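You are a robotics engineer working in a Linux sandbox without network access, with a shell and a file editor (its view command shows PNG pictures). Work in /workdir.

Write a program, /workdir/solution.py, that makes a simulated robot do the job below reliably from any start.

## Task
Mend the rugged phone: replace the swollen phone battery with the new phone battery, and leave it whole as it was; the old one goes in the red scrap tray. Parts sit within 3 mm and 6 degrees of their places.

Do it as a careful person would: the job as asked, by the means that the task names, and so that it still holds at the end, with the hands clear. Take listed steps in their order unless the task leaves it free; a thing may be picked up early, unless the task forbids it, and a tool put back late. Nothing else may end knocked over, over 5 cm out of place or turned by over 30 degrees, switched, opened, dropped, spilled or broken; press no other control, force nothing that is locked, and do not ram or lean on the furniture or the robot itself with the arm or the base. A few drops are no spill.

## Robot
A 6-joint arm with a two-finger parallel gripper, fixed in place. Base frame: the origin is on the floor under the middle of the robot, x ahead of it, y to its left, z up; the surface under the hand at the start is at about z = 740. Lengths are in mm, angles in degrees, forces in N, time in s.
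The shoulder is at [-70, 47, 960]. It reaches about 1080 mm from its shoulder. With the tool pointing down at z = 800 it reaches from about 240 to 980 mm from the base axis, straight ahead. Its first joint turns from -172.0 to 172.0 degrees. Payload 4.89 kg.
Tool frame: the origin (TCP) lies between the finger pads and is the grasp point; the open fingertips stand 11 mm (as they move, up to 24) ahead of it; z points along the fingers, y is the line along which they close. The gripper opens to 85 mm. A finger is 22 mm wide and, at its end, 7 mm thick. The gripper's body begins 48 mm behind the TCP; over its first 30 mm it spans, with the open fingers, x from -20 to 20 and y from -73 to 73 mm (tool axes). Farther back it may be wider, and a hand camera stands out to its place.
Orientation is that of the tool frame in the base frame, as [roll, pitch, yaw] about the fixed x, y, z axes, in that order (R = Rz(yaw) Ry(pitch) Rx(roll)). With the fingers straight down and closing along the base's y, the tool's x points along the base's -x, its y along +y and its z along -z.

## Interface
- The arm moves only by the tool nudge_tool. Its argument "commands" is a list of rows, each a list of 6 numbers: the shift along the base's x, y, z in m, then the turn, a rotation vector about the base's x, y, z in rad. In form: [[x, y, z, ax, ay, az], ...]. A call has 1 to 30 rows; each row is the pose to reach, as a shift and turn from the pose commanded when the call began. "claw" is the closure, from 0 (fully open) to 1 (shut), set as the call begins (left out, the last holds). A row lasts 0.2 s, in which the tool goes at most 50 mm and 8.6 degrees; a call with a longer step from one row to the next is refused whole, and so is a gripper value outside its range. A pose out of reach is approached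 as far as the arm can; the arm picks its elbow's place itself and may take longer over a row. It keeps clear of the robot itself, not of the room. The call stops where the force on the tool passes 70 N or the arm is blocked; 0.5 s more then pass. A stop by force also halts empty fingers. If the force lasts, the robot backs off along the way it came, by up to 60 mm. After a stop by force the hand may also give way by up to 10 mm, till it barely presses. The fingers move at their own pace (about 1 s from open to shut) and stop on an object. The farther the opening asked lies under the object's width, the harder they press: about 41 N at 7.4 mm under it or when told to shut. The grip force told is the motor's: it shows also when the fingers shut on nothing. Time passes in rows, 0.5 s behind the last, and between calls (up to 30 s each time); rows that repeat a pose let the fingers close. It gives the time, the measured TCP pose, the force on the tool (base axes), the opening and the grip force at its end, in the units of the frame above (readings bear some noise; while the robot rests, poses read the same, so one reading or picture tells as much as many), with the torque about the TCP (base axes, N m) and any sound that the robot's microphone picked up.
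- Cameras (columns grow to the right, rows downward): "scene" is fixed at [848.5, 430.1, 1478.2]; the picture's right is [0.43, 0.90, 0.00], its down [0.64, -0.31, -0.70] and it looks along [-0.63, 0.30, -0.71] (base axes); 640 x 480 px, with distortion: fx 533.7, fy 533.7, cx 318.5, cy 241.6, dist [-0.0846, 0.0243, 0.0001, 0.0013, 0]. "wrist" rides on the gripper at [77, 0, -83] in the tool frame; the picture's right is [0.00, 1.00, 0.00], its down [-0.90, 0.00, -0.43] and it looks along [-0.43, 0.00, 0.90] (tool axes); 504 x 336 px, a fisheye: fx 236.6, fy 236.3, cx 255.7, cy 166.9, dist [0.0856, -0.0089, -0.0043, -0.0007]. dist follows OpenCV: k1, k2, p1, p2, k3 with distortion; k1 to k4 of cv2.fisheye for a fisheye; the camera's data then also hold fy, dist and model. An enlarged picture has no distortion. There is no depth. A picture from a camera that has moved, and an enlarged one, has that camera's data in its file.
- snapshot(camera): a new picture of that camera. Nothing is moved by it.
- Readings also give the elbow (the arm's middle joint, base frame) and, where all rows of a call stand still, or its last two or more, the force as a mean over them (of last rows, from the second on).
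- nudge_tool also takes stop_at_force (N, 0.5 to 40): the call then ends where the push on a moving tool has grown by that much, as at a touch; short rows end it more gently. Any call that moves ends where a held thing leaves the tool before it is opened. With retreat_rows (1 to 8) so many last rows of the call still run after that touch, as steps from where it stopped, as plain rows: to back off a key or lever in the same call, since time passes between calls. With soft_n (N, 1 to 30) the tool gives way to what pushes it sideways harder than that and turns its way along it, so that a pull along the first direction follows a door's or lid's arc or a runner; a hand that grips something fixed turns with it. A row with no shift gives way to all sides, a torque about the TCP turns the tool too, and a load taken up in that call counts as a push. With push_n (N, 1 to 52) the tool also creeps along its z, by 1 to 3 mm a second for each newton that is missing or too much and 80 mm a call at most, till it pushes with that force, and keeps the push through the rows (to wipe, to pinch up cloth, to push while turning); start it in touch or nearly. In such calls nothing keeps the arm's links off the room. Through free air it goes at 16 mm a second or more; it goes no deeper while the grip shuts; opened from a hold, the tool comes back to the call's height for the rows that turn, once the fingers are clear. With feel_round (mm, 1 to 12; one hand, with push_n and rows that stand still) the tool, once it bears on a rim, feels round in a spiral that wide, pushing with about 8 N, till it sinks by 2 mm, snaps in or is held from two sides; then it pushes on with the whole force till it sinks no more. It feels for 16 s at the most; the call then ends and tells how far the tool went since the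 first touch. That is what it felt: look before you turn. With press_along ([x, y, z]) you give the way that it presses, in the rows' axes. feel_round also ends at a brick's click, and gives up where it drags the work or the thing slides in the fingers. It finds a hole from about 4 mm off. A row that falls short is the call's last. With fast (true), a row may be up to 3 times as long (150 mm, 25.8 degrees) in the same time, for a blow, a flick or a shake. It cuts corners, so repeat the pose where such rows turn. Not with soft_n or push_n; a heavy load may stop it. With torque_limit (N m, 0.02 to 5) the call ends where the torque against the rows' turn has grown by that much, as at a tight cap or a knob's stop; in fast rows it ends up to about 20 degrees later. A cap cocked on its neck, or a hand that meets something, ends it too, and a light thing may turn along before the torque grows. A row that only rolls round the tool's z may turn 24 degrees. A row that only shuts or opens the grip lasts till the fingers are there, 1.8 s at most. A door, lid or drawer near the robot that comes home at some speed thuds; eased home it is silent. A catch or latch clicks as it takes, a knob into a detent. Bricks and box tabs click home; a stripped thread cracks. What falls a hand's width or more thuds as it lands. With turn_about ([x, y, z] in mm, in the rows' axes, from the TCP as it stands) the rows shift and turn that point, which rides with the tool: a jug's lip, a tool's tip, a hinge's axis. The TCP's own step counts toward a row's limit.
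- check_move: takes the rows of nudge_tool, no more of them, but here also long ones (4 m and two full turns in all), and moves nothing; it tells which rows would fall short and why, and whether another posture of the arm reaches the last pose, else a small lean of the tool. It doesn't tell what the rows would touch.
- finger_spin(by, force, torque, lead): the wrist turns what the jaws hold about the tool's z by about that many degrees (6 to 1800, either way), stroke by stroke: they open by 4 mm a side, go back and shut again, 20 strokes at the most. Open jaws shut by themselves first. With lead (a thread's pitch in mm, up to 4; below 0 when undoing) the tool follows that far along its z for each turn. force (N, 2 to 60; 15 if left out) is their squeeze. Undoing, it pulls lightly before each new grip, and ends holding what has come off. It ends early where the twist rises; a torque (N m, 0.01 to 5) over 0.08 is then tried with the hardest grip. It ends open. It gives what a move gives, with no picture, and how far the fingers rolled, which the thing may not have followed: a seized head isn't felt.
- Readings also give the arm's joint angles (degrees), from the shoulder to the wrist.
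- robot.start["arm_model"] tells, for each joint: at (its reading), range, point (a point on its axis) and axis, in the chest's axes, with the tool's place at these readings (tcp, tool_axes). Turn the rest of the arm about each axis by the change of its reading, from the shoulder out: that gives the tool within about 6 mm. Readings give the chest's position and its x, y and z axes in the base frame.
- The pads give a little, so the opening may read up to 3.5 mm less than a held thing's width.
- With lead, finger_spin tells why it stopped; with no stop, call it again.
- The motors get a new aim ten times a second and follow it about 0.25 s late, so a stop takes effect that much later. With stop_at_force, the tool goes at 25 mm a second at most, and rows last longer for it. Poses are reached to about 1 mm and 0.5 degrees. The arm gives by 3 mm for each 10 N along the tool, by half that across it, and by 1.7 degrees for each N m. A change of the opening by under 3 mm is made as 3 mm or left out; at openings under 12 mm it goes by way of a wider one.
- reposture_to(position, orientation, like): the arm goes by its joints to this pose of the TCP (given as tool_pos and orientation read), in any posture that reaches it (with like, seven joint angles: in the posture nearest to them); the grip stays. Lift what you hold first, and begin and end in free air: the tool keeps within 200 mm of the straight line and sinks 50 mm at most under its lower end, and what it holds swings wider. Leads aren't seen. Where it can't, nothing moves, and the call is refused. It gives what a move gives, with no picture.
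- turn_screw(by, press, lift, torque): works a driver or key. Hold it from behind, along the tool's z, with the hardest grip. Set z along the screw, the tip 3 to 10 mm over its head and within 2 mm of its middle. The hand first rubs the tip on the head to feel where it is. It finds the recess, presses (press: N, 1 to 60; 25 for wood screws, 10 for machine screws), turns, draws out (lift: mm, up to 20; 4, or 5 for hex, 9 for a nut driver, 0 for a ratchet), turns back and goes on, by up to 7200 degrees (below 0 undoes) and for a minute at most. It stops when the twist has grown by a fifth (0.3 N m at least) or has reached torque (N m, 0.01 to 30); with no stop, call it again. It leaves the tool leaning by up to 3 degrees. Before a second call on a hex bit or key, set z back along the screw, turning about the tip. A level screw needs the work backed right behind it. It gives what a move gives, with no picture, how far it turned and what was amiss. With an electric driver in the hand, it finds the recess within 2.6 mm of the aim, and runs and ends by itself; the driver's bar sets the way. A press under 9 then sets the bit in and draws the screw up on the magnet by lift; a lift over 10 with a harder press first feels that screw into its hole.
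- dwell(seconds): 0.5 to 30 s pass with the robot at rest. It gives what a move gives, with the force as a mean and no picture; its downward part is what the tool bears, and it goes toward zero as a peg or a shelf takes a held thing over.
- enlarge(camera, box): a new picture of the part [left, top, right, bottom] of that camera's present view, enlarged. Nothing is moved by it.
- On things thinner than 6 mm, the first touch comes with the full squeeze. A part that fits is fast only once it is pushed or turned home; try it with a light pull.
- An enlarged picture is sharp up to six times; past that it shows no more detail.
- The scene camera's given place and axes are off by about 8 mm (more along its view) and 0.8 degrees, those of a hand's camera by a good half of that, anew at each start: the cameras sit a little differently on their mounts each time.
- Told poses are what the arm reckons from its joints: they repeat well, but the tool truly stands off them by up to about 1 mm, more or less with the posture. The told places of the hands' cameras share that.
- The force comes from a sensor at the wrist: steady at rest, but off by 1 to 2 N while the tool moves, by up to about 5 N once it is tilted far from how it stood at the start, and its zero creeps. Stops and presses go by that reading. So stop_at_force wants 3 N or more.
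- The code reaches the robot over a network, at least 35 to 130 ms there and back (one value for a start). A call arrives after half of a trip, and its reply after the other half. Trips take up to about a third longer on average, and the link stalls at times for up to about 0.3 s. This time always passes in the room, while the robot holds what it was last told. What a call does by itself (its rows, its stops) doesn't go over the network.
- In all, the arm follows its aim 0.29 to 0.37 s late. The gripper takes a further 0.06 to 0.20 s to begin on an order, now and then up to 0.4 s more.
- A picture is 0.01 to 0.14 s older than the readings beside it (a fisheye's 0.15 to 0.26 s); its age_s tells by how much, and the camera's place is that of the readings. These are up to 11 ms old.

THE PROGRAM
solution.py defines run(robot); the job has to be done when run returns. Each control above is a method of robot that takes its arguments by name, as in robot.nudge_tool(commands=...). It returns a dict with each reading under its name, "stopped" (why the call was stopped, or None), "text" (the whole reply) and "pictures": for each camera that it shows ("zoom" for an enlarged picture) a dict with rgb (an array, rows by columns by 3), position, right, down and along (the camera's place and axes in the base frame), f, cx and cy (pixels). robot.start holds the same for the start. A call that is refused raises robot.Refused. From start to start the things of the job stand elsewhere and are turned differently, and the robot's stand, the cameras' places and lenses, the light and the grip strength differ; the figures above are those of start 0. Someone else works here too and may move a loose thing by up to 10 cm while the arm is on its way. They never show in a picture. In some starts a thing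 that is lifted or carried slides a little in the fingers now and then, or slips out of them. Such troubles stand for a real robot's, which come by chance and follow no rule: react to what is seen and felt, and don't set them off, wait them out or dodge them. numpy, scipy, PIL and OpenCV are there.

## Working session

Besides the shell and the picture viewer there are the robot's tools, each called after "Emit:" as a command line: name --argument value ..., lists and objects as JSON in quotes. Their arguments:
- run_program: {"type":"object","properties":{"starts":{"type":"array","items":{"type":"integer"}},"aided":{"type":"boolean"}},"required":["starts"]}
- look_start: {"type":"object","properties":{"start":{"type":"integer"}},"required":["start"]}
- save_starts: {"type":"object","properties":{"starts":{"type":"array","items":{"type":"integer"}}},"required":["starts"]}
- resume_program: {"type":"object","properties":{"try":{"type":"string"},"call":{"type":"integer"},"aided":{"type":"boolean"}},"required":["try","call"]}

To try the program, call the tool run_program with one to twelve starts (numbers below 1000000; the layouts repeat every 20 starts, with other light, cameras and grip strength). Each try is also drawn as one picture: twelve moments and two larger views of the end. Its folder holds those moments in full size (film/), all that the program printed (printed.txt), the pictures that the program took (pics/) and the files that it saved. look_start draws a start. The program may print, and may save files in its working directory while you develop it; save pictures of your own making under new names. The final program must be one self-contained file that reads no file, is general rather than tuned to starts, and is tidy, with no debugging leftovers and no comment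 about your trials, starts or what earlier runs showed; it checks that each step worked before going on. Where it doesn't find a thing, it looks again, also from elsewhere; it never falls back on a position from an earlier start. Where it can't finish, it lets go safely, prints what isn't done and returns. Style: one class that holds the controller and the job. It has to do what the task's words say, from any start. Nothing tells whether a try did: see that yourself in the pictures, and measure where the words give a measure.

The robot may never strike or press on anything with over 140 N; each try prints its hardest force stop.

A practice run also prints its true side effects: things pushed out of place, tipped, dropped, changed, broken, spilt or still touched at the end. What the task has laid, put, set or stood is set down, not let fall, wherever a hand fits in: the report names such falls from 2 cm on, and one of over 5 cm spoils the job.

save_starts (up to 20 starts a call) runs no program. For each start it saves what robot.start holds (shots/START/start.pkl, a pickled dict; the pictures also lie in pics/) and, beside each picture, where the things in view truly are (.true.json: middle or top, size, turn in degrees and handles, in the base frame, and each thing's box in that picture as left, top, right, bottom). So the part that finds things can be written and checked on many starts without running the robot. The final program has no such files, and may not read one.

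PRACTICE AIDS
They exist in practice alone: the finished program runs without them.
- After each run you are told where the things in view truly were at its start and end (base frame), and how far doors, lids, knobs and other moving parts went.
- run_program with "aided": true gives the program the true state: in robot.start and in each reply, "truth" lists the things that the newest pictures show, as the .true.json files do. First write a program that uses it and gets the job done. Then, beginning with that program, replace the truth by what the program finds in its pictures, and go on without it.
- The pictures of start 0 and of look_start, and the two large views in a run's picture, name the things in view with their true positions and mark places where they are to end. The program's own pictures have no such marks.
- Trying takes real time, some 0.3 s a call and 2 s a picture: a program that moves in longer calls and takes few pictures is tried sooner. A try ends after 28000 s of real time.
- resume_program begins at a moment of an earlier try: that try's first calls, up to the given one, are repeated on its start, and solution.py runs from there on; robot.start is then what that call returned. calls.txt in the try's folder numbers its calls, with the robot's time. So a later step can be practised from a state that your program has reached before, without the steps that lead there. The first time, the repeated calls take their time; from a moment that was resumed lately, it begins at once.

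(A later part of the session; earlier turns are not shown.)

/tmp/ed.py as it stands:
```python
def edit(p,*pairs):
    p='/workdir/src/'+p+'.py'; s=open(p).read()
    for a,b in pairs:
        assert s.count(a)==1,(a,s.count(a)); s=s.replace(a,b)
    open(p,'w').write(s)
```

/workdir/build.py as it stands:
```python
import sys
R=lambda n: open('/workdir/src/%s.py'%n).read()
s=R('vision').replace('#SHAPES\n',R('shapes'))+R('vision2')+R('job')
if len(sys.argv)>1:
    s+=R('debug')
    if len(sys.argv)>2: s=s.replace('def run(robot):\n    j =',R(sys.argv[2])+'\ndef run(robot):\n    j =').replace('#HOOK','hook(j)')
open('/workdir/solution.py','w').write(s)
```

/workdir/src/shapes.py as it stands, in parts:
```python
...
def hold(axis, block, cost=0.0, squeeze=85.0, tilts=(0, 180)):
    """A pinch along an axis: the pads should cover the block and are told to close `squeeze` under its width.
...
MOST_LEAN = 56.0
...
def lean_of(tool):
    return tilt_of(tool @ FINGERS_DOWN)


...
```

```bash
cd /workdir && cat src/vision.py src/vision2.py
```

```text
"""Replaces the swollen battery of a rugged phone.

The back cover, the connector shield and the battery connector come off and are parked on bare table. The swollen
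battery goes into the scrap tray, the new one into the phone, and the parts go back in reverse order. Things are
found by fitting their edges to the hand camera's pictures. Each step is repeated till a look shows it done, and a
part that has been moved or has slipped out of the fingers is searched for, stood upright and taken again.
"""
import functools
import itertools
from types import SimpleNamespace

import cv2
import numpy as np
from scipy.spatial.transform import Rotation

# ---------------------------------------------------------------------------------------------
# Poses are 4 x 4 matrices; lengths are in mm and angles in degrees.
# ---------------------------------------------------------------------------------------------


def pose(position=(0, 0, 0), turn=(0, 0, 0)):
    """The pose with this position and rotation vector."""
    matrix = np.eye(4)
    matrix[:3, :3] = Rotation.from_rotvec(turn, degrees=True).as_matrix()
    matrix[:3, 3] = position
    return matrix


def level(x=0.0, y=0.0, z=0.0, yaw=0.0):
    return pose((x, y, z), (0, 0, yaw))


def turn_of(matrix):
    return Rotation.from_matrix(matrix[:3, :3]).as_rotvec(degrees=True)


def yaw_of(matrix):
    return np.degrees(np.arctan2(matrix[1, 0], matrix[0, 0]))


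def tilt_of(matrix):
    return np.degrees(np.arccos(np.clip(matrix[2, 2], -1, 1)))


def between(first, second):
    """The second pose in the frame of the first."""
    return np.linalg.inv(first) @ second


def apply(matrix, points):
    return np.asarray(points, float) @ matrix[:3, :3].T + matrix[:3, 3]


def wrap(angle):
    return (angle + 180) % 360 - 180


def unit(vectors):
    return vectors / np.maximum(np.linalg.norm(vectors, axis=-1, keepdims=True), 1e-9)


def swing(start, end):
    """The smallest turn that takes one direction into another."""
    axis = np.cross(start, end) + (1e-7, 0, 0)
    return pose(turn=unit(axis) * np.degrees(np.arctan2(np.linalg.norm(axis), np.dot(start, end))))


def grid(*axes):
    return np.stack(np.meshgrid(*axes), axis=-1).reshape(-1, len(axes)).astype(float)


# ---------------------------------------------------------------------------------------------
# Shapes. A block is (x0, x1, y0, y1, z0, z1). A table of edges has one row for each edge point:
# its place, the normal of its face, the outward direction in that face, the colour in which the
# inside exceeds the outside (zero for any contrast), and a radius if it shows only as a silhouette.
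# ---------------------------------------------------------------------------------------------

UP = np.array([0.0, 0.0, 1.0])
WARM = np.array([0.707, 0.0, -0.707])
GREEN = np.array([-0.707, 0.707, 0.0])
LIGHT = np.full(3, 0.577)
ANY = np.zeros(3)


def line(start, end, z, colour, gap, radius=0.0):
    """A straight edge whose inside is on the left."""
    start, end = np.array(start, float), np.array(end, float)
    count = max(2, round(np.linalg.norm(end - start) / gap))
    dx, dy = unit(end - start)
    return np.array([[*(start + (end - start) * (i + 0.5) / count), z, *UP, dy, -dx, 0, *colour, radius]
                     for i in range(count)])


def box(x0, x1, y0, y1, z, colour, gap, radius=0.0, corner=0.5, sides="SENW"):
    ends = {"S": ((x0 + corner, y0), (x1 - corner, y0)), "E": ((x1, y0 + corner), (x1, y1 - corner)),
            "N": ((x1 - corner, y1), (x0 + corner, y1)), "W": ((x0, y1 - corner), (x0, y0 + corner))}
    return np.vstack([line(*ends[side], z, colour, gap, radius) for side in sides])


def ring(x, y, r, z, colour, count, radius=0.0):
    angles = np.linspace(0, 2 * np.pi, count, endpoint=False)
    return np.array([[x + r * c, y + r * s, z, *UP, c, s, 0, *colour, radius]
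                     for c, s in zip(np.cos(angles), np.sin(angles))])


def moved(edges, frame):
    turn = frame[:3, :3].T
    return np.column_stack([apply(frame, edges[:, :3]), edges[:, 3:6] @ turn, edges[:, 6:9] @ turn, edges[:, 9:]])


def silhouette(block, colour, gap, radius):
    """The edges of all faces of a rounded block."""
    low, high = np.array(block[::2], float), np.array(block[1::2], float)
    tables = []
    for turn in ((0, 0, 0), (180, 0, 0), (90, 0, 0), (-90, 0, 0), (0, 90, 0), (0, -90, 0)):
        frame = pose((low + high) / 2, turn)
        a, b, c = np.abs(((high - low) / 2 - radius) @ frame[:3, :3])
        sides = "SN" * int(a > 1) + "EW" * int(b > 1)
        tables.append(moved(box(-a, a, -b, b, c, colour, gap, radius, sides=sides), frame))
    return np.vstack(tables)


def shape(*tables, blocks=()):
    """Edges, and the blocks that may hide them."""
    return SimpleNamespace(edges=np.vstack(tables), blocks=blocks)


def showing(model, eye):
    """The edge points of a shape that show from `eye`, their directions as seen from there, and their colours."""
    points, faces, normals, colours, radius = np.split(model.edges, [3, 6, 9, 12], axis=1)
    along, to_eye, rounded = np.cross(faces, normals), unit(eye - points), radius[:, 0] > 0
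    outward = unit(np.cross(along, to_eye))
    points = points + radius * outward
    facing = (faces * to_eye).sum(1)
    keep = np.where(rounded, (facing > 0) & ((faces * outward).sum(1) > -0.05), facing > 0.25)
    start = points + 0.5 * np.where(rounded[:, None], outward, faces)
    for block in model.blocks:
        ends = (np.reshape(block, (3, 2)) + [0.1, -0.1] - start[..., None]) / (to_eye[..., None] + 1e-9)
        keep &= np.maximum(ends.min(2).max(1), 0) > ends.max(2).min(1)
    return points[keep], along[keep], outward[keep], colours[keep]


#SHAPES

# ---------------------------------------------------------------------------------------------
# Vision. A view is an undistorted picture with the pose of its camera.
# ---------------------------------------------------------------------------------------------


def camera_pose(picture):
    matrix = pose(picture["position"])
    matrix[:3, :3] = Rotation.from_matrix(np.column_stack([picture[k] for k in ("right", "down", "along")])).as_matrix()
    return matrix


def project(view, points):
    local = (points - view.camera[:3, 3]) @ view.camera[:3, :3]
    return view.f * local[..., :2] / np.maximum(local[..., 2:], 1.0) + view.centre


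def in_sight(view, points):
    """Which points lie inside the picture and aren't behind a finger."""
    pixels = project(view, points)
    seen = np.all((pixels > 2) & (pixels < np.array(view.rgb.shape[1::-1]) - 3), axis=-1)
    if view.tool is not None:
        to_tool, tip = np.linalg.inv(view.tool), fingertip(view.opening)
        eye = apply(to_tool, view.camera[:3, 3])
        ray = apply(to_tool, points) - eye
        for face in (12.0, -12.0):
            share = (face - eye[0]) / np.minimum(ray[..., 0], -1e-6)
            y, z = np.abs(eye[1] + share * ray[..., 1]), eye[2] + share * ray[..., 2]
            finger = (y > view.opening / 2 + 0.8) & (y < view.opening / 2 + 12 + 1.3 * (tip - z))
            seen &= ~((share < 1) & (z < tip + 1) & (finger | (z < -45)))
    return seen


def sample(view, points, blur):
    """The colours at a 2-D array of points, smoothed over `blur` pixels."""
    pixels = project(view, points).astype(np.float32)
    image = cv2.GaussianBlur(view.rgb, (0, 0), max(blur, 0.4))
    return cv2.remap(image, pixels[..., 0], pixels[..., 1], cv2.INTER_LINEAR, borderMode=cv2.BORDER_REPLICATE)


def pixel_size(view, point):
    return float((point - view.camera[:3, 3]) @ view.camera[:3, 2]) / view.f


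def plan(view, frame, half, cell):
    """The picture as seen from straight above the frame's xy plane, and where it is valid."""
    x, y = np.meshgrid(np.arange(-half[0], half[0] + cell / 2, cell), np.arange(-half[1], half[1] + cell / 2, cell))
    points = apply(frame, np.dstack([x, y, np.zeros_like(x)]))
    return sample(view, points, 0.5 * cell / max(pixel_size(view, frame[:3, 3]), 0.01)), in_sight(view, points)


def edge_hits(view, model, place, reach):
    """Looks across each visible edge of a shape for the strongest fitting step in colour."""
    edges = showing(model, apply(np.linalg.inv(place), view.camera[:3, 3]))
    keep = in_sight(view, apply(place, edges[0]))
    if keep.sum() < 8:
        return None
    points, along, outward, colours = (column[keep] for column in edges)
    size = pixel_size(view, apply(place, points.mean(0)))
    step = max(reach / 10, 0.5 * size)
    count = max(4, round(reach / step))
    across = np.arange(-count - 3, count + 4) * step
    strip = points[:, None] + across[None, :, None] * outward[:, None]
    strip = np.concatenate([strip + shift * max(step, 1.5 * size) * along[:, None] for shift in (-1, 0, 1)])
    profile = sample(view, apply(place, strip), 0.8 * step / size).reshape(3, len(points), -1, 3).mean(0)
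    drop = profile[:, :-4] - profile[:, 4:]
    strength = np.where(colours.any(1)[:, None], np.einsum("nsc,nc->ns", drop, colours), np.linalg.norm(drop, axis=2))
    offsets = across[3:-3]
    left, middle, right = strength[:, :-2], strength[:, 1:-1], strength[:, 2:]
    peaks = middle * (middle >= left) * (middle >= right)
    best = (np.sqrt(np.maximum(peaks, 0)) * (1 - 0.4 * (offsets / offsets[-1]) ** 2)).argmax(1)
    left, middle, right, peaks = (a[np.arange(len(points)), best] for a in (left, middle, right, peaks))
    offset = offsets[best] + step * np.clip(0.5 * (left - right) / np.minimum(left - 2 * middle + right, -1e-6), -1, 1)
    tangent = project(view, apply(place, points + along)) - project(view, apply(place, points))
    return SimpleNamespace(view=view, points=points, normal=unit(tangent)[:, ::-1] * [1, -1], size=size,
                           pixels=project(view, apply(place, points + offset[:, None] * outward)),
                           weight=np.clip((peaks - 5) / 12, 0, 1), unseen=len(keep) - len(points))


def misses(sightings, place):
    """How far, in mm, a shape's edges lie from the steps that were found."""
    return np.concatenate([((project(s.view, apply(place, s.points)) - s.pixels) * s.normal).sum(1) * s.size
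                           for s in sightings])


def robust_fit(errors, weight, start, spread, scale):
    """Gauss-Newton with Cauchy weights; `spread` tells how far each parameter may be from zero."""
    values, pull = np.array(start, float), np.diag(np.asarray(spread, float) ** -2)
    for _ in range(4):
        error = errors(values)
        slope = np.column_stack([(errors(values + 0.01 * axis) - error) / 0.01 for axis in np.eye(len(values))])
        trust = weight / (1 + (error / scale) ** 2) ** 2 / (3 * scale) ** 2
        values -= np.linalg.solve(slope.T @ (slope * trust[:, None]) + pull, slope.T @ (trust * error) + pull @ values)
    return values


def fit(views, model, guess, spread, reach=3.0):
    """Fits a shape near `guess`. The score is the share of its visible edge points that the pictures confirm;
    it is never much better than that of the worst picture."""
    def placed(change):
        return guess @ pose(change[:3], change[3:])

    values = np.zeros(6)
    finest = max(0.45, 2.5 * pixel_size(views[0], guess[:3, 3]))
    for span in np.geomspace(max(reach, finest), finest, 5):
        sightings = [edge_hits(view, model, placed(values), span) for view in views]
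        sightings = [sighting for sighting in sightings if sighting]
        if not sightings:
            return SimpleNamespace(place=guess, score=0.0, count=0, sightings=[])
        weight = np.concatenate([sighting.weight for sighting in sightings])
        values = robust_fit(lambda trial: misses(sightings, placed(trial)), weight, values, spread, 0.45 * span)
    place = placed(values)
    agreed = np.array([s.weight @ (np.abs(misses([s], place)) < 0.5 * finest) for s in sightings])
    seen = np.array([len(s.weight) for s in sightings])
    count = max(seen.sum(), (seen.sum() + sum(s.unseen for s in sightings)) / 2)
    return SimpleNamespace(place=place, score=min(agreed.sum() / count, (agreed / seen).min() + 0.12), count=count,
                           sightings=sightings)


def candidates(view, model, frame, half, cell, stances, count):
    """Where a shape's edges show best within `half` of a frame. Each stance is tried at all turns about the
    frame's z; its `count` best poses are returned, those that explain the most edge first."""
    outlines = []
    for stance in stances:
        points, along, _, colours = showing(model, apply(np.linalg.inv(stance), 1e3 * UP))
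        points, along = apply(stance, points)[:, :2], along @ stance[:3, :3].T
        keep = []
        for index in np.flatnonzero(np.hypot(along[:, 0], along[:, 1]) > 0.3):
            if np.all(np.linalg.norm(points[keep] - points[index], axis=1) > 1.8 * cell):
                keep.append(index)
        headings = np.degrees(np.arctan2(-along[keep, 0], along[keep, 1]))
        outlines.append((points[keep], headings, [*map(tuple, colours[keep])]))
    extent = max(np.linalg.norm(outline[0], axis=1).max() for outline in outlines)
    margin, width = int(extent / cell) + 2, 2 * int(half / cell) + 1
    image, valid = plan(view, frame, [(width // 2 + margin) * cell] * 2, cell)
    image = cv2.GaussianBlur(image, (0, 0), 0.9)
    valid = cv2.erode(valid.astype(np.float32), np.ones((3, 3)))
    gx, gy = (cv2.Sobel(image, cv2.CV_32F, *order) / 4 for order in ((1, 0), (0, 1)))

    @functools.cache
    def answer(colour, sector):
        c, s = np.float32(np.cos(sector * np.pi / 8)), np.float32(np.sin(sector * np.pi / 8))
        across, along = -(c * gx + s * gy), c * gy - s * gx
        across, along = (g @ np.float32(colour) if any(colour) else np.linalg.norm(g, axis=2) for g in (across, along))
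        contrast = np.maximum(across - 1.5 * np.abs(along), 0)
        return cv2.dilate(np.uint16(100 * valid * contrast / (contrast + 8)), np.ones((2, 2)))

    found = []
    for stance, (points, headings, colours) in zip(stances, outlines):
        best, best_yaw = np.zeros((2, width, width), np.uint16)
        for yaw in range(0, 360, min(10, int(np.degrees(2 * cell / extent)))):
            shifts = np.round(points @ level(yaw=yaw)[:2, :2].T / cell).astype(int) + margin
            sectors = np.round((headings + yaw) / 22.5).astype(int) % 16
            total = np.zeros_like(best)
            for (dx, dy), colour, sector in zip(shifts.tolist(), colours, sectors.tolist()):
                total += answer(colour, sector)[dy:dy + width, dx:dx + width]
            best_yaw[total > best] = yaw
            best = np.maximum(best, total)
        for _ in range(count):
            row, column = np.unravel_index(best.argmax(), best.shape)
            if best[row, column] > 15 * len(points):
                shift = level((column - width // 2) * cell, (row - width // 2) * cell, 0, float(best_yaw[row, column]))
                found.append((float(best[row, column]) - 35 * len(points), frame @ shift @ stance))
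            cv2.circle(best, (int(column), int(row)), int(0.4 * extent / cell) + 1, 0, -1)
    return [place for _, place in sorted(found, key=lambda item: -item[0])]


def lettering_match(view, thing, place):
    """How well the lettering on a plate's nearer face agrees with the picture."""
    face, cell, half = place @ level(z=thing.height), 0.15, (10.5, 4.5)
    if between(face, view.camera)[2, 3] < 0:
        face = face @ pose((0, 0, -1), (0, 180, 0))
    grey = plan(view, face, half, cell)[0].mean(2)
    ink = np.zeros_like(grey)
    cv2.polylines(ink, [np.int32(np.round((np.array(s) + half) / cell)) for s in thing.lettering], False, -1.0, 4)
    grey, ink = (cv2.GaussianBlur(a, (0, 0), 1.5) - cv2.GaussianBlur(a, (0, 0), 7) for a in (grey, ink))
    return float(cv2.matchTemplate(grey, ink[6:-6, 6:-6], cv2.TM_CCOEFF_NORMED).max())


def likeness(view, thing, place):
    """How well the lettering or the colour that marks a thing out shows where it should; 1 is enough."""
    if thing.lettering:
        return lettering_match(view, thing, place) / 0.55
    if thing.tint:
        points, colour = thing.tint
        return float(np.median(sample(view, apply(place, points[None]), 1)[0] @ colour) / 12)
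    return 1.0


def identify(views, thing, model, guess, spread, reach=3.0):
    """Fits a thing near `guess` and tells it from look-alikes; its lettering shows which way round it lies."""
    found = fit(views, model, guess, spread, reach)
    ways = [found.place, found.place @ level(yaw=180)] if thing.lettering else [found.place]
    matches = [max(likeness(view, thing, way) for view in views) for way in ways]
    if matches[-1] > matches[0]:
        found = fit(views, model, ways[-1], spread, 1.5)
    found.score *= np.clip(max(matches), 0, 1)
    return found


def level_fits(view, thing, frame, half):
    """The likely poses of a thing that lies about level within `half` of a frame, the best first."""
    cell, top = float(np.clip(thing.extent / 28, 0.8, 3)), np.median(thing.marks.edges[:, 2])
    places = candidates(view, thing.marks, frame @ level(z=top), half, cell, [level(z=-top)], 5)
    fits = [fit([view], thing.marks, place, ROUGHLY, 2.5 * cell) for place in places]
    return sorted((found for found in fits if found.score > 0.4), key=lambda found: -found.score)


def fallen_fits(views, thing, centre, half, room):
    """The poses, however turned, in which the views agree on a thing within `half` of a point, the best first.
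    `room` tells how far points are from the thing's surroundings, on which it has to rest."""
    def evidence(found):
        return found.count * (found.score - 0.5)

    def landed(place, eye):
        steps = np.arange(-40, 40)[:, None] * unit(apply(place, thing.middle) - eye)
        free = room(apply(place, outside) + steps[:, None]).min(1) > -1
        return pose(steps[free.argmin()]) @ place

    outside = thing.hull.edges[:, :3]
    index = np.arange(150) + 0.5
    heights, angles = 1 - index / 75, index * np.pi * (3 - np.sqrt(5))
    sides = np.column_stack([*(np.sqrt(1 - heights ** 2) * [np.cos(angles), np.sin(angles)]), heights])
    stances = [swing(side, UP) @ pose(-thing.middle) for side in sides if thing.shows(side[2])]
    cell = float(np.clip(thing.extent / 24, 0.8, 3))
    fits = []
    for view in views:
        eye = view.camera[:3, 3]
        frame = pose(centre) @ swing(UP, eye - centre)
        rough = []
        for place in candidates(view, thing.hull, frame, half, cell, stances, 2)[:24]:
            middle = apply(place, thing.middle)
            place = pose(middle) @ swing(eye - centre, eye - middle) @ pose(-middle) @ place
            rough.append(fit([view], thing.hull, landed(place, eye), ANYHOW, 2.5 * cell))
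        for guess in sorted(rough, key=evidence)[-8:]:
            found = identify(views, thing, thing.hull, fit(views, thing.hull, guess.place, ANYHOW, 7).place, ANYHOW, 2)
            if -4 < room(apply(found.place, outside)).min() < 14:
                fits.append(found)
    return sorted(fits, key=evidence, reverse=True)


def adjust(sightings, guess, height_spread):
    """The correction of the camera's mounting and the level pose of a shape that explain all its sightings."""
    def errors(values):
        for sighting in sightings:
            sighting.view.camera = sighting.view.told @ pose(values[:3], values[3:6])
        return misses(sightings, guess @ level(*values[6:]))

    values = np.zeros(10)
    for scale in (20, 5, 1, 0.4):
        values = robust_fit(errors, np.concatenate([sighting.weight for sighting in sightings]), values,
                            (10, 10, 10, 1, 1, 1, 30, 30, height_spread, 5), scale)
    if np.median(np.abs(errors(values))) > 0.4:
        raise Setback("the views of the phone don't agree")
    return pose(values[:3], values[3:6]), guess @ level(*values[6:])


def bare_table(view, frame, half, cell):
    """Which cells around the frame show nothing but the table top."""
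    image, valid = plan(view, frame, half, cell)
    image = np.log(cv2.GaussianBlur(image, (0, 0), 0.8) + 10)
    light = image.mean(2)
    tint = image - light[..., None]
    off_colour = np.linalg.norm(tint - np.median(tint[valid], axis=0), axis=2) > 0.11
    off_light = np.abs(light - np.median(light[valid])) > 0.55
    uneven = cv2.morphologyEx(light, cv2.MORPH_GRADIENT, np.ones((3, 3))) > 0.1
    return valid & ~(off_colour | off_light | uneven)
```

```bash
cd /workdir && cat src/debug.py src/inject.py src/inject4.py src/drops.py; cat t15.py; cat ed.py; cat rep.py
```

```text
# ===== development logging =====
import pickle, time, traceback
_LOG = []
_F = open('log.txt', 'w'); _print = print
def print(*a):
    _print(*a, file=_F, flush=True)
    if not str(a[0]).startswith((' ', 'Done')): _print(*a)
def _p6(T): return np.round(np.r_[T[:3,3],Rotation.from_matrix(T[:3,:3]).as_euler('xyz',degrees=True)],2).tolist()
_S = {'quiet': 0}
def _rel(T): return _p6(between(_S['job'].phone, T) if _S['job'].phone is not None else T)
def _name(model):
    for t in THINGS:
        if t.marks is model: return t.name, 'marks'
        if getattr(t, 'hull', None) is model: return t.name, 'hull'
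_fit = fit
def _keep(views, model, guess, spread, reach, r):
    j = _S['job']; n, kind = _name(model)
    print('      fit', n, kind, 'pic', [v.n for v in views], spread[2], 'score %.2f' % r.score, _rel(r.place))
    _LOG.append(dict(ns=[v.n for v in views], name=n, kind=kind, guess=guess, spread=spread, reach=reach, place=r.place, score=r.score, phone=j.phone, table=j.table, cameras=[v.camera.copy() for v in views], mount=j.mount))
def fit(views, model, guess, spread, reach=3.0):
    r = _fit(views, model, guess, spread, reach)
    if not _S['quiet']: _keep(views, model, guess, spread, reach, r)
    return r
_ff = fallen_fits
def fallen_fits(views, thing, *a):
    _S['quiet'] = 1; t = time.process_time(); F = _ff(views, thing, *a); _S['quiet'] = 0
    print('      fallen %.0fs' % (time.process_time() - t), [v.n for v in views])
    for r in F[:1]: _keep(views, thing.hull, r.place, ANYHOW, 1, r)
    return F
_lk = likeness
def likeness(*a):
    r = _lk(*a)
    if not _S['quiet'] and r != 1: print('      likeness %.2f' % r)
    return r
_VIEWS = {}
_look = PhoneRepair.look
def look(self, *a, **k):
    v = _look(self, *a, **k); v.n = len(_VIEWS); _S['calls'] += 1
    _VIEWS[v.n] = {**vars(v), 'rgb': cv2.imencode('.png', v.rgb.astype(np.uint8))[1]}
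    return v
PhoneRepair.look = look
_nudge = PhoneRepair.nudge
def nudge(self, poses, **o):
    try: return _nudge(self, poses, **o)
    finally:
        r = self.reading; _S['calls'] += 1
        print('    #%d t%.0f' % (_S['calls'], r['t']), _rel(self.tool() @ FINGERS_DOWN), 'err', np.round(self.tool()[:3,3]-self.aim[:3,3],1).tolist(), 'F', r['wrist_force'], 'op', r['opening'], r['grip_force'], 'j6', r['joint angles'][-1], (r['stopped'] or '')[:90], ' '.join(l[:150] for l in r['text'].splitlines() if l.startswith(('heard', 'out of'))))
PhoneRepair.nudge = nudge
def _trace(name):
    f = getattr(PhoneRepair, name)
    def g(self, *a, **k):
        print('  >', name, *[x.name for x in a if hasattr(x, 'name')]); t = time.process_time()
        r = f(self, *a, **k)
        if name == 'calibrate': print('  CALIB mount', _p6(self.mount), 'phone', _p6(self.phone))
        if name == 'height_over': print('  HEIGHT %.2f' % r, _p6(between(a[0], self.tool() @ self.grip.in_hand)))
        if name == 'check_grip': print('  GRIP', self.grip.part.name, _p6(FINGERS_DOWN @ self.grip.in_hand))
        if name in ('measure', 'survey'): print('  ' + name.upper(), a[0].name, None if r is None else _rel(r))
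        if name == 'free_spots': print('  SPOTS', [_rel(s)[:2] for s in r])
        if name == 'can_reach': _S['calls'] += 1; print('  REACH', r)
        if name == 'plan_transfer':
            T = a[1] @ np.linalg.inv(r[0].in_hand)
            print('  PLAN %.0fs' % (time.process_time() - t), a[0].name, 'axis', r[0].hold.axis, 'grasp', _rel(T @ FINGERS_DOWN), 'room %.1f' % self.room(apply(T, finger_points(r[0].hold.width))).min(), 'goal', _rel(r[1] @ FINGERS_DOWN), 'part', _rel(r[1] @ r[0].in_hand))
        return r
    setattr(PhoneRepair, name, g)
for _n in ('measure','survey','calibrate','recognise','observe','pick','set_down','insert','check_grip','height_over','free_spots','release','plan_transfer','can_reach'): _trace(_n)
def run(robot):
    j = _S['job'] = PhoneRepair(robot); _S['calls'] = 0
    #HOOK
    try: j.run()
    except Exception: print('CRASH', traceback.format_exc())
    pickle.dump((_VIEWS, _LOG), open('log.pkl', 'wb'))
def hook(j):
    rng=np.random.default_rng(int(abs(j.robot.start['pictures']['scene']['position'][0])*1000)+SEED)
    todo={SHIELD.name:[1,1],PLUG.name:[1,1],OLD_BATTERY.name:[1],NEW_BATTERY.name:[1],COVER.name:[0,1]}
    phase={}; travel=j.travel
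    def t(target,**o):
        g=j.grip
        if g and np.linalg.norm((target-j.aim)[:2,3])>60 and lean_of(target)<3 and lean_of(j.aim)<3:
            n=g.part.name; k=int(len(j.fitted)>0 and g.part.snaps)
            if todo[n][k] and rng.random()<(.9 if g.part in (SHIELD,PLUG) else .6):
                todo[n][k]=0
                j.rise(j.aloft(j.aim,g)[2,3],15); P=j.path(j.aim,j.aloft(target,g),15); P=P[:max(1,min(20,int(rng.random()*len(P))))]
                j.nudge(P); print('DROP',n,_rel(j.tool()@g.in_hand))
                if g.part in (SHIELD,PLUG) and rng.random()<.4:
                    j.move(level(z=14)@j.aim); j.move(j.tool_for(j.tool()@g.in_hand@pose(turn=(0,rng.uniform(30,50)*(1 if g.in_hand[0,0]<0 else -1),0))))
                j.grip=None; j.fingers(g.hold.width+10); j.grip=g; j.fingers(0,rows=8)
        return travel(target,**o)
    j.travel=t
SEED=3
def hook(j):
    rng=np.random.default_rng(int(abs(j.robot.start['pictures']['scene']['position'][0])*1000))
    def crowd():
        place=j.observe(PLUG); gap=rng.uniform(6,18); yaw=rng.choice([0,0,25,-25]); side=rng.choice([-1,-1,1]) if 0 else -1
        spot=level(*place[:2,3],j.table,yaw_of(place))@level(0,side*(9+gap))@level(yaw=yaw)@level(0,side*13)@level(yaw=90)
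        print('CROWD gap %.1f'%gap,yaw)
        j.failures=[]; j.transfer(SHIELD,j.observe(SHIELD),[spot])
    def by_jig():
        gap=rng.uniform(5,16); print('CROWD jig gap %.1f'%gap)
        j.failures=[PLUG.holds[0]]*5; j.transfer(PLUG,j.observe(PLUG),[j.bench@level(rng.uniform(-60,60),-52-9-gap,0,rng.choice([0,0,15,-15]))])
    def run():
        j.persist(j.calibrate); j.persist(j.take_out,COVER)
        SHIELD.parking=(-150,-115); j.persist(j.take_out,SHIELD); PLUG.parking=(40,-115); j.persist(j.take_out,PLUG)
        by_jig(); j.persist(j.put_in,PLUG); print('PLUG IN'); j.persist(j.take_out,PLUG)
        crowd(); j.persist(j.put_in,PLUG); print('PLUG IN')
        j.persist(j.put_in,SHIELD); print('SHIELD IN'); j.persist(j.put_in,COVER); j.rise(j.table+140)
    j.run=run
def hook(j):
    def run():
        rng=np.random.default_rng(int(abs(j.robot.start['pictures']['scene']['position'][0])*1000))
        j.calibrate(j.find_phone())
        j.persist(j.take_out,COVER); tray=j.observe(TRAY); j.observe(NEW_BATTERY)
        out=[]; U=rng.uniform
        for part,at in ((SHIELD,(U(-75,-45),U(-80,-25))),(PLUG,(U(5,60),U(-60,-33))),(OLD_BATTERY,(U(75,175),U(-10,15))),(NEW_BATTERY,(U(-60,40),U(28,65))),(COVER,(U(-175,-120),U(-10,50)))):
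            try:
                j.pick(part,j.observe(part)); forced=part is not COVER and rng.random()<.3
                T=j.phone@level(*at,CARRY_HEIGHT-22,U(-25,25)+(90*rng.integers(2) if part is NEW_BATTERY else 0))
                if forced:
                    T=j.phone@level(*{SHIELD.name:(-150,-90),PLUG.name:(140,-90),OLD_BATTERY.name:(225,-110),NEW_BATTERY.name:(-230,-20)}[part.name],CARRY_HEIGHT-22+10)
                    j.travel(j.tool_for(T)); j.move(j.tool_for(T@pose(turn=(0,U(50,68),0)))) if part is not PLUG or rng.random()<.6 else j.move(j.tool_for(level(z=15)@T@pose(turn=(U(40,55),0,0))))
                else: j.travel(j.tool_for(T))
                j.holding=None; j.fingers(j.held_width+10); j.rise(j.table+140)
                C=level(*T[:2,3],j.table+10,yaw_of(j.bench)); ns=[]
                for dx,dy in ((0,0),(0,-110),(-110,0)):
                    j.hover(C@level(dx,dy),135,ahead=77,claw=0.0); ns.append(j.look(C[:3,3],55+extent(part)).n)
                out.append(dict(name=part.name,drop=T,views=ns,forced=forced,phone=j.phone,table=j.table,tray=tray)); j.places.pop(part.name)
            except Setback as e:
                print('setback',e); j.holding=None; j.fingers(85); j.rise(j.table+140)
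        pickle.dump(out,open('drops.pkl','wb'))
        j.hover(j.bench,230); j.glide(level(*(j.aim[:2,3]/np.linalg.norm(j.aim[:2,3])*300),j.aim[2,3],yaw_of(j.bench))@FINGERS_DOWN); print('TEXT',repr(j.reading['stopped']),j.reading['text'][:400])
    j.run=run
import os; os.environ['JOB']='1'
from vt import *
def P(v): T=pose(v[:3]); T[:3,:3]=Rotation.from_euler('xyz',v[3:],degrees=True).as_matrix(); return T
j=object.__new__(PhoneRepair); j.table=740; j.phone=level(300,650,762,0); j.bench=j.phone@level(z=-22); j.seats={}; j.failures=[]; j.random=np.random.default_rng(0)
j.reading={'tool_pos':[300,650,900],'orientation':[180,0,180],'joint angles':[50]}; j.can_reach=lambda t:True
cases=[(SHIELD,v) for v in ([-60.11, -82.76, -10.36, 179.45, -0.41, 173.22],[-70,-38.25,-6.9,30.82,-6.45,14.13],[-21.94,-72.73,-9.83,179.53,-0.31,75.24],[-57.75,-47.05,-8.09,28.85,20.86,-15.11],[-185.34,-98.18,-9.08,179.75,0.37,-125.95],[-87.77,-79.35,-3.06,167.23,-0.69,177.55],[-40.59,-66.58,-2.33,46.72,-50.82,-62.07],[-159.37,-89.11,-12.2,0,-74,-14.9],[-25,-115,-10,180,0,0])]
cases+=[(PLUG,v) for v in ([-73.27, -71.36, -12.3, -179.07, -1.4, -163.41],[-0.65, -33.06, 3.68, 3.84, -1.97, 56.66],[194.63,-102.28,-12.5,179.73,-1.34,-104.11],[41.6,-67.18,-22,0,0,-27.32],[32.16,-78.82,-13,90.28,-0.46,123.61],[48.11,-63.08,-16.06,179.39,-87.96,7.23],[19.65,-34.46,2.15,-13.42,-0.69,4.32],[32.03,-74.65,-12.48,-178.69,-1.6,-149.34],[-3.16,-69.36,-12.8,90.61,-0.07,-161.45],[-25,-115,-16,0,-90,0],[-25,-115,-16,0,-90,90],[-25,-115,-12.4,180,0,0],[20,5,9.6,180,0,30],[20,5,9,90,0,30])]
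cases+=[(NEW_BATTERY,v) for v in ([26.2,68.94,-8.12,2.56,20.79,97.76],[31.14,71.37,-15.41,-17.05,0.02,1.93],[33.61,36.34,2.93,-3.85,1.24,15.35],[-6.65,90.21,-22,0,0,-13.03],[141.28,10.52,0.97,3.75,4.31,22.29],[178.15,7.02,-7.09,-2.17,18.08,-0.35],[-12.66,14.27,2.78,3.38,0.04,-11.24])]
cases+=[(SHIELD,[-93.23, -84.66, -19.47, -0.73, 47.02, 10.2]),(SHIELD,[-20, -81.5, -19.47, -0.73, 47.02, 0]),(PLUG,[-62.18, -87.73, -22.0, 0.0, 0.0, 51.55])]
cases+=[(COVER,v) for v in ([-130.48,31.,-8.3,-23.31,0.19,25.46],[-171.09,48.02,-9.87,-20.27,0.23,6.67],[-49,20,8,3,4,2])]
for part,v in cases:
    T=j.phone@P(v); j.places={JIG.name:j.bench,TRAY.name:j.bench@level(225,15),COVER.name:j.bench@level(0,-235),part.name:T}
    t=time.time()
    if v[0]==-62.18: j.places[SHIELD.name]=j.phone@P([-91.3, -83.67, -22.0, 0.0, 0.0, 10.93])
    try:
        g,goal=j.plan_transfer(part,T,j.bench@level(*part.parking))
        tool=T@np.linalg.inv(g.in_hand); x,_,z=apply(g.in_hand,g.hold.patch).T
        print('%-9s'%part.name[:9],np.round(v).astype(int),'%.1fs'%(time.time()-t),'ax',g.hold.axis,'cov %.2f'%np.mean((abs(x)<11.01)&(z<fingertip(g.hold.width)+.01)),'room %.1f'%j.room(apply(tool,finger_points(g.hold.width))).min(),'grasp',p6(between(j.phone,tool@FINGERS_DOWN))[3:].round(),'goal',p6(between(j.phone,goal@FINGERS_DOWN))[3:].round(),'up',(goal@g.in_hand)[2,:3],'fall %.1f'%(lowest(goal@g.in_hand,part.corners)-740))
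    except Setback as e: print(part.name,v,e)
def edit(p,*pairs):
    p='/workdir/src/'+p+'.py'; s=open(p).read()
    for a,b in pairs:
        assert s.count(a)==1,(a,s.count(a)); s=s.replace(a,b)
    open(p,'w').write(s)
import sys,glob,re
for d in sorted(glob.glob('/workdir/runs/%03d_start*'%int(sys.argv[1])),key=lambda d:int(d.split('start')[-1])):
    L=open(d+'/log.txt').read().splitlines(); print('==',d.split('/')[-1], 'done',sum(l.startswith('Done') for l in L),'searches',sum('> recognise' in l for l in L),'surveys',sum('> survey' in l for l in L),'reach-',sum('REACH False' in l for l in L),[l.split()[1] for l in L if l.startswith('    #')][-1:])
    last=None
    for i,l in enumerate(L):
        if l.startswith(('Trying','Stopped','CRASH','The hand','DROP')) or 'thud' in l or ('MEASURE' in l and 'None' in l) or 'SURVEY' in l or ('PLAN' in l and 'REACH' in L[i-1]): print('   ',l.strip()[:230])
        if 'GRIP' in l:
            v=eval(l[l.index('['):]); n=l.split('GRIP')[1].split('[')[0]
            if last and last[0]==n and max(abs(a-b) for a,b in zip(v,last[1]))>1.0: print('    SLID',n,last[1],v)
            last=(n,v)
        if '> pick' in l: last=None
    H=[l.split()[1:] for l in L if 'HEIGHT' in l]
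    print('    H',' | '.join('%s (%.1f,%.1f)'%(h[0],float(h[1][1:-1]),float(h[2][:-1])) for h in H))
```

```bash
cd /workdir && python3 - <<'E'
from ed import edit
edit('shapes',
("            if covered > 0.3 and lean_of(tool) < MOST_LEAN:\n","            if (covered == 1 or (covered > 0.3 and tip - z.min() > 3.5)) and lean_of(tool) < MOST_LEAN:\n"),
("                           hold(0, (-6, 21, -6, 6, 5, 8.5), 18, squeeze=3.5, tilts=(0, 110))])",
 "                           hold(0, (-6, 21, -6, 6, 5, 8.5), 8, squeeze=3.5, tilts=(0, 30)),\n                           hold(0, (-6, 21, -6, 6, 5, 8.5), 18, squeeze=3.5, tilts=(30, 110))])"))
edit('job',("0.6 * max(2 - room, 0) + 4 * max(0.4 - room, 0)","0.6 * max(2 - room, 0) + 8 * max(0.4 - room, 0)"))
E
python3 build.py && python3 t15.py > /tmp/t15_new3.txt; diff <(sed 's/ [0-9.]*s ax/ ax/' /tmp/t15_new2.txt) <(sed 's/ [0-9.]*s ax/ ax/' /tmp/t15_new3.txt); cat /tmp/t15_new3.txt | cut -c1-200
```

```text
6c6
< connector [-88 -79  -3 167  -1 178] ax 1 cov 0.42 room 0.4 grasp [ 16. -36. -12.] goal [ 0. 51.  0.] up [ 1.    0.   -0.03] fall 0.1
---
> connector [-88 -79  -3 167  -1 178] ax 1 cov 0.42 room 0.3 grasp [ 16. -36. -12.] goal [ 0. 51.  0.] up [ 1.    0.   -0.03] fall 0.1
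18c18
< battery c [  -3  -69  -13   91    0 -161] ax 2 cov 0.31 room -0.9 grasp [ -1. -27.  19.] goal [ 0. 54. 90.] up [0.99 0.14 0.  ] fall 0.0
---
> battery c [  -3  -69  -13   91    0 -161] ax 2 cov 0.33 room -0.0 grasp [-1.  0. 19.] goal [-1. -0.  0.] up [ 0.    1.   -0.01] fall 0.0
32c32
< connector [-20 -82 -19  -1  47   0] ax 1 cov 0.36 room -1.8 grasp [   0.    0. -179.] goal [ 0. 47.  0.] up [-0. -0.  1.] fall 0.0
---
> connector [-20 -82 -19  -1  47   0] ax 1 cov 0.42 room -3.6 grasp [-1.  9.  0.] goal [  0. -38.  -0.] up [-0.  0.  1.] fall 0.0
connector [-60 -83 -10 179   0 173] 2.3s ax 0 cov 1.00 room -6.0 grasp [ 0.  0. 83.] goal [ 0.  0. 90.] up [ 0.01  0.01 -1.  ] fall 0.0
connector [-70 -38  -7  31  -6  14] 1.8s ax 1 cov 0.39 room 1.9 grasp [31. -0. 18.] goal [0. 7. 0.] up [0. 0. 1.] fall 0.0
connector [-22 -73 -10 180   0  75] 2.8s ax 1 cov 0.78 room 1.8 grasp [-0. -0. 75.] goal [-0. -0.  0.] up [ 0.01  0.01 -1.  ] fall 0.0
connector [-58 -47  -8  29  21 -15] 1.6s ax 1 cov 0.64 room 1.4 grasp [ 27.   0. -26.] goal [  0. -24.  -0.] up [-0.  0.  1.] fall 0.0
connector [-185  -98   -9  180    0 -126] 2.9s ax 1 cov 0.39 room 2.1 grasp [  0. -37.  54.] goal [ 0. 52.  0.] up [ 1.    0.   -0.03] fall 0.3
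connector [-88 -79  -3 167  -1 178] 3.0s ax 1 cov 0.42 room 0.3 grasp [ 16. -36. -12.] goal [ 0. 51.  0.] up [ 1.    0.   -0.03] fall 0.1
connector [-41 -67  -2  47 -51 -62] 1.4s ax 1 cov 0.39 room 2.1 grasp [ 28.  -8. -27.] goal [ 0. 52.  0.] up [0. 0. 1.] fall 0.7
connector [-159  -89  -12    0  -74  -15] 1.3s ax 1 cov 0.53 room 2.1 grasp [  0. -37. -15.] goal [ 0. 37.  0.] up [-0.  0.  1.] fall 0.0
connector [ -25 -115  -10  180    0    0] 3.1s ax 1 cov 0.39 room 2.0 grasp [  0. -37. 180.] goal [ 0. 51.  0.] up [ 1.    0.   -0.03] fall 0.2
battery c [ -73  -71  -12 -179   -1 -163] 1.6s ax 0 cov 0.92 room -4.1 grasp [  1.   0. 107.] goal [ 1.  0. 90.] up [ 0.02 -0.02 -1.  ] fall -0.0
battery c [ -1 -33   4   4  -2  57] 1.9s ax 1 cov 0.67 room 1.7 grasp [ 4. -9. 56.] goal [ 0. -7. -0.] up [-0.  0.  1.] fall 0.0
battery c [ 195 -102  -12  180   -1 -104] 2.0s ax 1 cov 0.33 room 2.2 grasp [  0. -18.  76.] goal [ 0. 54.  0.] up [ 0.96  0.   -0.28] fall 1.1
battery c [ 42 -67 -22   0   0 -27] 1.1s ax 0 cov 1.00 room 1.1 grasp [ 0.  0. 63.] goal [ 0.  0. 90.] up [-0. -0.  1.] fall 0.0
battery c [ 32 -79 -13  90   0 124] 1.9s ax 2 cov 0.61 room 2.2 grasp [  0.  46. 124.] goal [  0. -28. -90.] up [ 0.96  0.28 -0.  ] fall 0.1
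battery c [ 48 -63 -16 179 -88   7] 1.5s ax 2 cov 0.69 room 1.7 grasp [ 2. -0. 97.] goal [ 0. -0. 90.] up [ 1. -0. -0.] fall 0.0
battery c [ 20 -34   2 -13  -1   4] 1.9s ax 1 cov 0.50 room 2.2 grasp [-13.   0.   4.] goal [0. 1. 0.] up [-0.  0.  1.] fall 0.0
battery c [  32  -75  -12 -179   -2 -149] 1.6s ax 1 cov 0.33 room 0.3 grasp [ -1. -27.  31.] goal [ 0. 45.  0.] up [ 0.96  0.   -0.28] fall 0.0
battery c [  -3  -69  -13   91    0 -161] 2.0s ax 2 cov 0.33 room -0.0 grasp [-1.  0. 19.] goal [-1. -0.  0.] up [ 0.    1.   -0.01] fall 0.0
battery c [ -25 -115  -16    0  -90    0] 2.2s ax 1 cov 0.36 room 2.2 grasp [  0. -28.   0.] goal [ 0. 46.  0.] up [0.28 0.   0.96] fall 0.5
battery c [ -25 -115  -16    0  -90   90] 2.3s ax 1 cov 0.36 room 2.2 grasp [  0. -28.  90.] goal [ 0. 46.  0.] up [0.28 0.   0.96] fall 0.5
battery c [ -25 -115  -12  180    0    0] 2.0s ax 1 cov 0.36 room 2.1 grasp [-0. 55. -0.] goal [  0. -19.  -0.] up [ 0.96 -0.   -0.28] fall 0.0
battery c [ 20   5  10 180   0  30] 1.8s ax 1 cov 0.36 room 2.1 grasp [-0. 55. 30.] goal [  0. -19.  -0.] up [ 0.96 -0.   -0.28] fall 0.0
battery c [20  5  9 90  0 30] 2.2s ax 2 cov 0.50 room 2.2 grasp [-0. 55. 30.] goal [  0. -27.  90.] up [ 0.99  0.14 -0.  ] fall 0.0
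new batte [26 69 -8  3 21 98] 1.2s ax 1 cov 1.00 room 2.2 grasp [ 3. 18. 98.] goal [ 0. -2. -0.] up [-0.  0.  1.] fall 0.5
new batte [ 31  71 -15 -17   0   2] 1.1s ax 0 cov 1.00 room 2.2 grasp [ 0. 18. 92.] goal [ 0.  1. 90.] up [-0. -0.  1.] fall 0.2
new batte [34 36  3 -4  1 15] 1.5s ax 1 cov 1.00 room 2.2 grasp [-4.  0. 15.] goal [ 0. -1. -0.] up [0. 0. 1.] fall 0.2
new batte [ -7  90 -22   0   0 -13] 1.1s ax 0 cov 1.00 room 1.5 grasp [ 0.  0. 77.] goal [ 0.  0. 90.] up [-0. -0.  1.] fall 0.0
new batte [141  11   1   4   4  22] 1.4s ax 0 cov 1.00 room 2.2 grasp [  4.  -0. 112.] goal [ 0.  4. 90.] up [-0. -0.  1.] fall 0.7
new batte [178   7  -7  -2  18   0] 1.4s ax 1 cov 1.00 room 0.7 grasp [-2. 18. -0.] goal [0. 0. 0.] up [-0.  0.  1.] fall 0.0
new batte [-13  14   3   3   0 -11] 1.4s ax 1 cov 1.00 room 1.3 grasp [  3.   0. -11.] goal [ 0. -0. -0.] up [0. 0. 1.] fall 0.0
connector [-93 -85 -19  -1  47  10] 1.1s ax 1 cov 0.36 room -1.7 grasp [   0.    0. -169.] goal [ 0. 47.  0.] up [ 0. -0.  1.] fall 0.0
connector [-20 -82 -19  -1  47   0] 1.1s ax 1 cov 0.42 room -3.6 grasp [-1.  9.  0.] goal [  0. -38.  -0.] up [-0.  0.  1.] fall 0.0
battery c [-62 -88 -22   0   0  52] 1.8s ax 1 cov 0.33 room 0.1 grasp [-0. 55. 52.] goal [ 0. 55.  0.] up [-0.  0.  1.] fall 0.0
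back cove [-130   31   -8  -23    0   25] 1.2s ax 1 cov 1.00 room 1.5 grasp [-23.   0.  26.] goal [ 0. -0. -0.] up [-0.  0.  1.] fall 0.0
back cove [-171   48  -10  -20    0    7] 0.9s ax 1 cov 1.00 room 1.5 grasp [-20.   0.   7.] goal [ 0. -0. -0.] up [-0.  0.  1.] fall 0.0
back cove [-49  20   8   3   4   2] 1.0s ax 1 cov 0.83 room 2.2 grasp [3. 0. 2.] goal [ 0. -4. -0.] up [-0.  0.  1.] fall 0.0
```

```bash
cd /workdir && python3 rep.py 31 | cut -c1-220 | head -120
```

```text
== 031_start5 done 0 searches 3 surveys 0 reach- 0 ['t484']
    PLAN 2s battery connector axis 0 grasp [39.67, -112.68, 5.14, -0.0, 9.17, 89.99] room 2.0 goal [19.68, -65.08, 5.14, 0.0, 9.17, 90.0] part [12.18, -68.36, -22.0, -0.0, 0.0, -0.0]
    PLAN 1s battery connector axis 0 grasp [20.77, -67.7, 5.4, 0.0, 0.0, 90.0] room 2.2 goal [40.0, -124.0, 5.4, 0.0, -0.0, -90.0] part [47.5, -124.0, -22.0, 0.0, 0.0, -180.0]
    MEASURE connector shield None
    PLAN 1s battery connector axis 1 grasp [51.74, -114.14, 0.9, 0.0, 55.0, -0.01] room -0.4 goal [107.09, -102.0, 0.9, 0.0, 55.0, 0.0] part [88.5, -102.0, -22.0, 0.0, 0.0, -0.0]
    SLID  connector shield  [1.71, 0.29, -24.62, 0.2, -0.24, 0.0] [3.32, 0.18, -24.74, 0.22, -1.24, -0.21]
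    H 1.43 (-0.4,0.3) | 1.45 (0.3,0.5) | 1.78 (-0.5,-0.1) | 1.20 (0.2,0.5)
== 031_start7 done 0 searches 3 surveys 0 reach- 0 ['t486']
    PLAN 2s battery connector axis 0 grasp [39.46, -110.63, 5.14, 0.0, 9.17, 89.99] room 2.0 goal [-9.91, -65.81, 5.14, 0.0, 9.17, 90.0] part [-17.41, -69.1, -22.0, 0.0, 0.0, -0.0]
    PLAN 1s battery connector axis 0 grasp [-9.41, -69.21, 5.4, 0.0, 0.0, 90.0] room 2.2 goal [40.0, -116.0, 5.4, 0.0, -0.0, 90.0] part [32.5, -116.0, -22.0, 0.0, 0.0, -0.0]
    PLAN 2s battery connector axis 1 grasp [31.82, -114.11, 4.0, -0.0, 0.0, 0.15] room -0.4 goal [94.5, -104.0, 4.0, 0.0, -0.0, 0.0] part [94.5, -104.0, -22.0, 0.0, 0.0, 0.0]
    MEASURE back cover None
    H 1.42 (0.3,0.5) | 1.53 (0.1,0.4) | 1.17 (-0.0,0.1) | 1.16 (0.2,-0.3)
== 031_start10 done 0 searches 33 surveys 41 reach- 0 ['t1712']
    PLAN 2s battery connector axis 0 grasp [38.71, -110.5, 5.14, 0.0, 9.17, 89.94] room 2.0 goal [-19.89, -71.44, 5.14, 0.0, 9.17, 90.0] part [-27.39, -74.73, -22.0, -0.0, 0.0, -0.0]
    PLAN 1s battery connector axis 1 grasp [-27.21, -74.96, 8.5, -0.0, -0.0, 1.05] room -0.5 goal [32.5, -114.0, 8.5, 0.0, -0.0, 0.0] part [32.5, -114.0, -22.0, 0.0, 0.0, 0.0]
    Trying again: the fingers didn't close on the battery connector.
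    PLAN 2s battery connector axis 1 grasp [-27.48, -74.24, 8.5, -0.0, 0.0, 0.65] room -0.5 goal [32.5, -114.0, 8.5, 0.0, -0.0, 0.0] part [32.5, -114.0, -22.0, 0.0, 0.0, 0.0]
    Trying again: the fingers didn't close on the battery connector.
    PLAN 2s battery connector axis 1 grasp [-27.51, -73.68, 8.5, -0.0, -0.0, 0.47] room -0.5 goal [32.5, -114.0, 8.5, 0.0, -0.0, 0.0] part [32.5, -114.0, -22.0, 0.0, 0.0, 0.0]
    Trying again: the fingers didn't close on the battery connector.
    PLAN 2s battery connector axis 0 grasp [-20.14, -65.89, 5.14, 0.0, 9.17, 90.36] room 2.0 goal [40.0, -110.71, 5.14, 0.0, 9.17, 90.0] part [32.5, -114.0, -22.0, -0.0, 0.0, -0.0]
    MEASURE connector shield None
    PLAN 2s battery connector axis 1 grasp [32.33, -114.0, 8.5, -0.0, -0.0, 0.32] room -1.5 goal [96.5, -116.0, 8.5, 0.0, -0.0, 0.0] part [96.5, -116.0, -22.0, 0.0, 0.0, 0.0]
    Trying again: the fingers didn't close on the battery connector.
    MEASURE battery connector None
    PLAN 1s battery connector axis 0 grasp [38.95, -115.06, 4.5, 0.0, 9.17, 90.97] room 1.4 goal [106.0, -106.76, 4.5, 0.0, 9.17, 90.0] part [98.5, -114.0, -22.0, 0.0, 0.0, -0.0]
    MEASURE connector shield None
    MEASURE connector shield None
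    SURVEY connector shield [33.43, -149.07, -20.65, -0.62, 47.31, 90.85]
    PLAN 1s connector shield axis 1 grasp [33.05, -139.94, 3.09, -0.44, 18.33, 91.16] room 2.1 goal [-161.26, -116.0, 0.81, 0.0, -28.98, -0.0] part [-150.0, -116.0, -22.0, 0.0, 0.0, 0.0]
    Trying again: the connector shield slipped out of the fingers.
    SURVEY connector shield None
    SURVEY connector shield None
    SURVEY connector shield None
    SURVEY connector shield None
    MEASURE connector shield None
    MEASURE connector shield None
    MEASURE connector shield None
    MEASURE connector shield None
    MEASURE connector shield None
    MEASURE connector shield None
    MEASURE connector shield None
    MEASURE connector shield None
    MEASURE connector shield None
    MEASURE connector shield None
    MEASURE connector shield None
    MEASURE connector shield None
    MEASURE connector shield None
    MEASURE connector shield None
    SURVEY connector shield None
    SURVEY connector shield None
    SURVEY connector shield None
    SURVEY connector shield None
    SURVEY connector shield None
    SURVEY connector shield None
    SURVEY connector shield None
    SURVEY connector shield None
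    SURVEY connector shield None
    SURVEY connector shield None
    SURVEY connector shield None
    SURVEY connector shield None
    SURVEY connector shield None
    SURVEY connector shield None
    SURVEY connector shield None
    SURVEY connector shield None
    SURVEY connector shield None
    SURVEY connector shield None
    SURVEY connector shield None
    SURVEY connector shield None
    MEASURE connector shield None
    MEASURE connector shield None
    MEASURE connector shield None
    MEASURE connector shield None
    MEASURE connector shield None
    MEASURE connector shield None
    MEASURE connector shield None
    MEASURE connector shield None
    MEASURE connector shield None
    MEASURE connector shield None
    MEASURE connector shield None
    MEASURE connector shield None
    MEASURE connector shield None
    MEASURE connector shield None
    SURVEY connector shield None
    SURVEY connector shield None
    SURVEY connector shield None
    SURVEY connector shield None
    SURVEY connector shield None
    SURVEY connector shield None
    SURVEY connector shield None
    SURVEY connector shield None
    SURVEY connector shield None
    SURVEY connector shield None
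    SURVEY connector shield None
    SURVEY connector shield None
    SURVEY connector shield None
    SURVEY connector shield None
    SURVEY connector shield None
    SURVEY connector shield None
    CRASH Traceback (most recent call last):
    H 1.26 (0.0,0.0) | 1.50 (0.1,0.1)
== 031_start12 done 0 searches 2 surveys 0 reach- 0 ['t491']
    PLAN 2s battery connector axis 0 grasp [40.67, -112.57, 5.14, 0.0, 9.17, 90.14] room 2.0 goal [-13.29, -78.81, 5.14, 0.0, 9.17, -75.0] part [-6.9, -73.69, -22.0, 0.0, 0.0, -165.0]
    PLAN 2s battery connector axis 1 grasp [-10.77, -73.99, 8.5, -0.0, -0.0, 15.07] room -0.5 goal [45.5, -118.0, 8.5, 0.0, -0.0, -0.0] part [49.5, -118.0, -22.0, -0.0, 0.0, 180.0]
    Trying again: the fingers found no room beside the battery connector.
    PLAN 1s battery connector axis 1 grasp [-10.74, -73.89, 8.5, -0.0, -0.0, 15.03] room -0.5 goal [47.5, -116.0, 8.5, 0.0, -0.0, -0.0] part [51.5, -116.0, -22.0, -0.0, 0.0, 180.0]
    Trying again: the fingers found no room beside the battery connector.
    PLAN 2s battery connector axis 1 grasp [-10.84, -73.99, 8.5, -0.0, -0.0, 15.04] room -0.5 goal [45.5, -118.0, 8.5, 0.0, -0.0, -0.0] part [49.5, -118.0, -22.0, -0.0, 0.0, 180.0]
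    Trying again: the fingers found no room beside the battery connector.
    PLAN 2s battery connector axis 0 grasp [-13.45, -77.92, 5.14, 0.0, -9.17, 105.05] room 2.0 goal [42.0, -121.29, 5.14, 0.0, -9.17, 90.0] part [49.5, -118.0, -22.0, 0.0, -0.0, -180.0]
    H 1.08 (0.7,0.1) | 1.22 (0.1,0.4) | 1.16 (0.4,0.1) | 1.09 (0.4,0.1)
== 031_start15 done 0 searches 3 surveys 0 reach- 0 ['t481']
    PLAN 2s battery connector axis 0 grasp [39.38, -110.97, 5.14, 0.0, 9.17, 89.95] room 2.0 goal [-7.25, -73.23, 5.14, 0.0, 9.17, 90.0] part [-14.75, -76.52, -22.0, 0.0, 0.0, -0.0]
    PLAN 1s battery connector axis 1 grasp [-14.31, -75.99, 8.5, -0.0, 0.0, 0.37] room -0.5 goal [40.5, -118.0, 8.5, 0.0, -0.0, -0.0] part [40.5, -118.0, -22.0, 0.0, 0.0, 0.0]
    Trying again: the fingers didn't close on the battery connector.
    MEASURE battery connector None
    PLAN 1s battery connector axis 0 grasp [-7.91, -72.25, 5.14, -0.0, -9.17, 85.99] room 2.0 goal [42.0, -123.29, 5.14, 0.0, -9.17, 90.0] part [34.5, -120.0, -22.0, 0.0, 0.0, 0.0]
    PLAN 1s battery connector axis 1 grasp [32.71, -114.37, 8.5, -0.0, -0.0, 0.16] room -0.6 goal [96.5, -116.0, 8.5, 0.0, -0.0, -0.0] part [96.5, -116.0, -22.0, 0.0, 0.0, 0.0]
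    SLID  connector shield  [2.7, 0.25, -25.59, -0.21, -0.27, 0.21] [5.28, 0.26, -26.53, -0.17, -0.77, -0.49]
```

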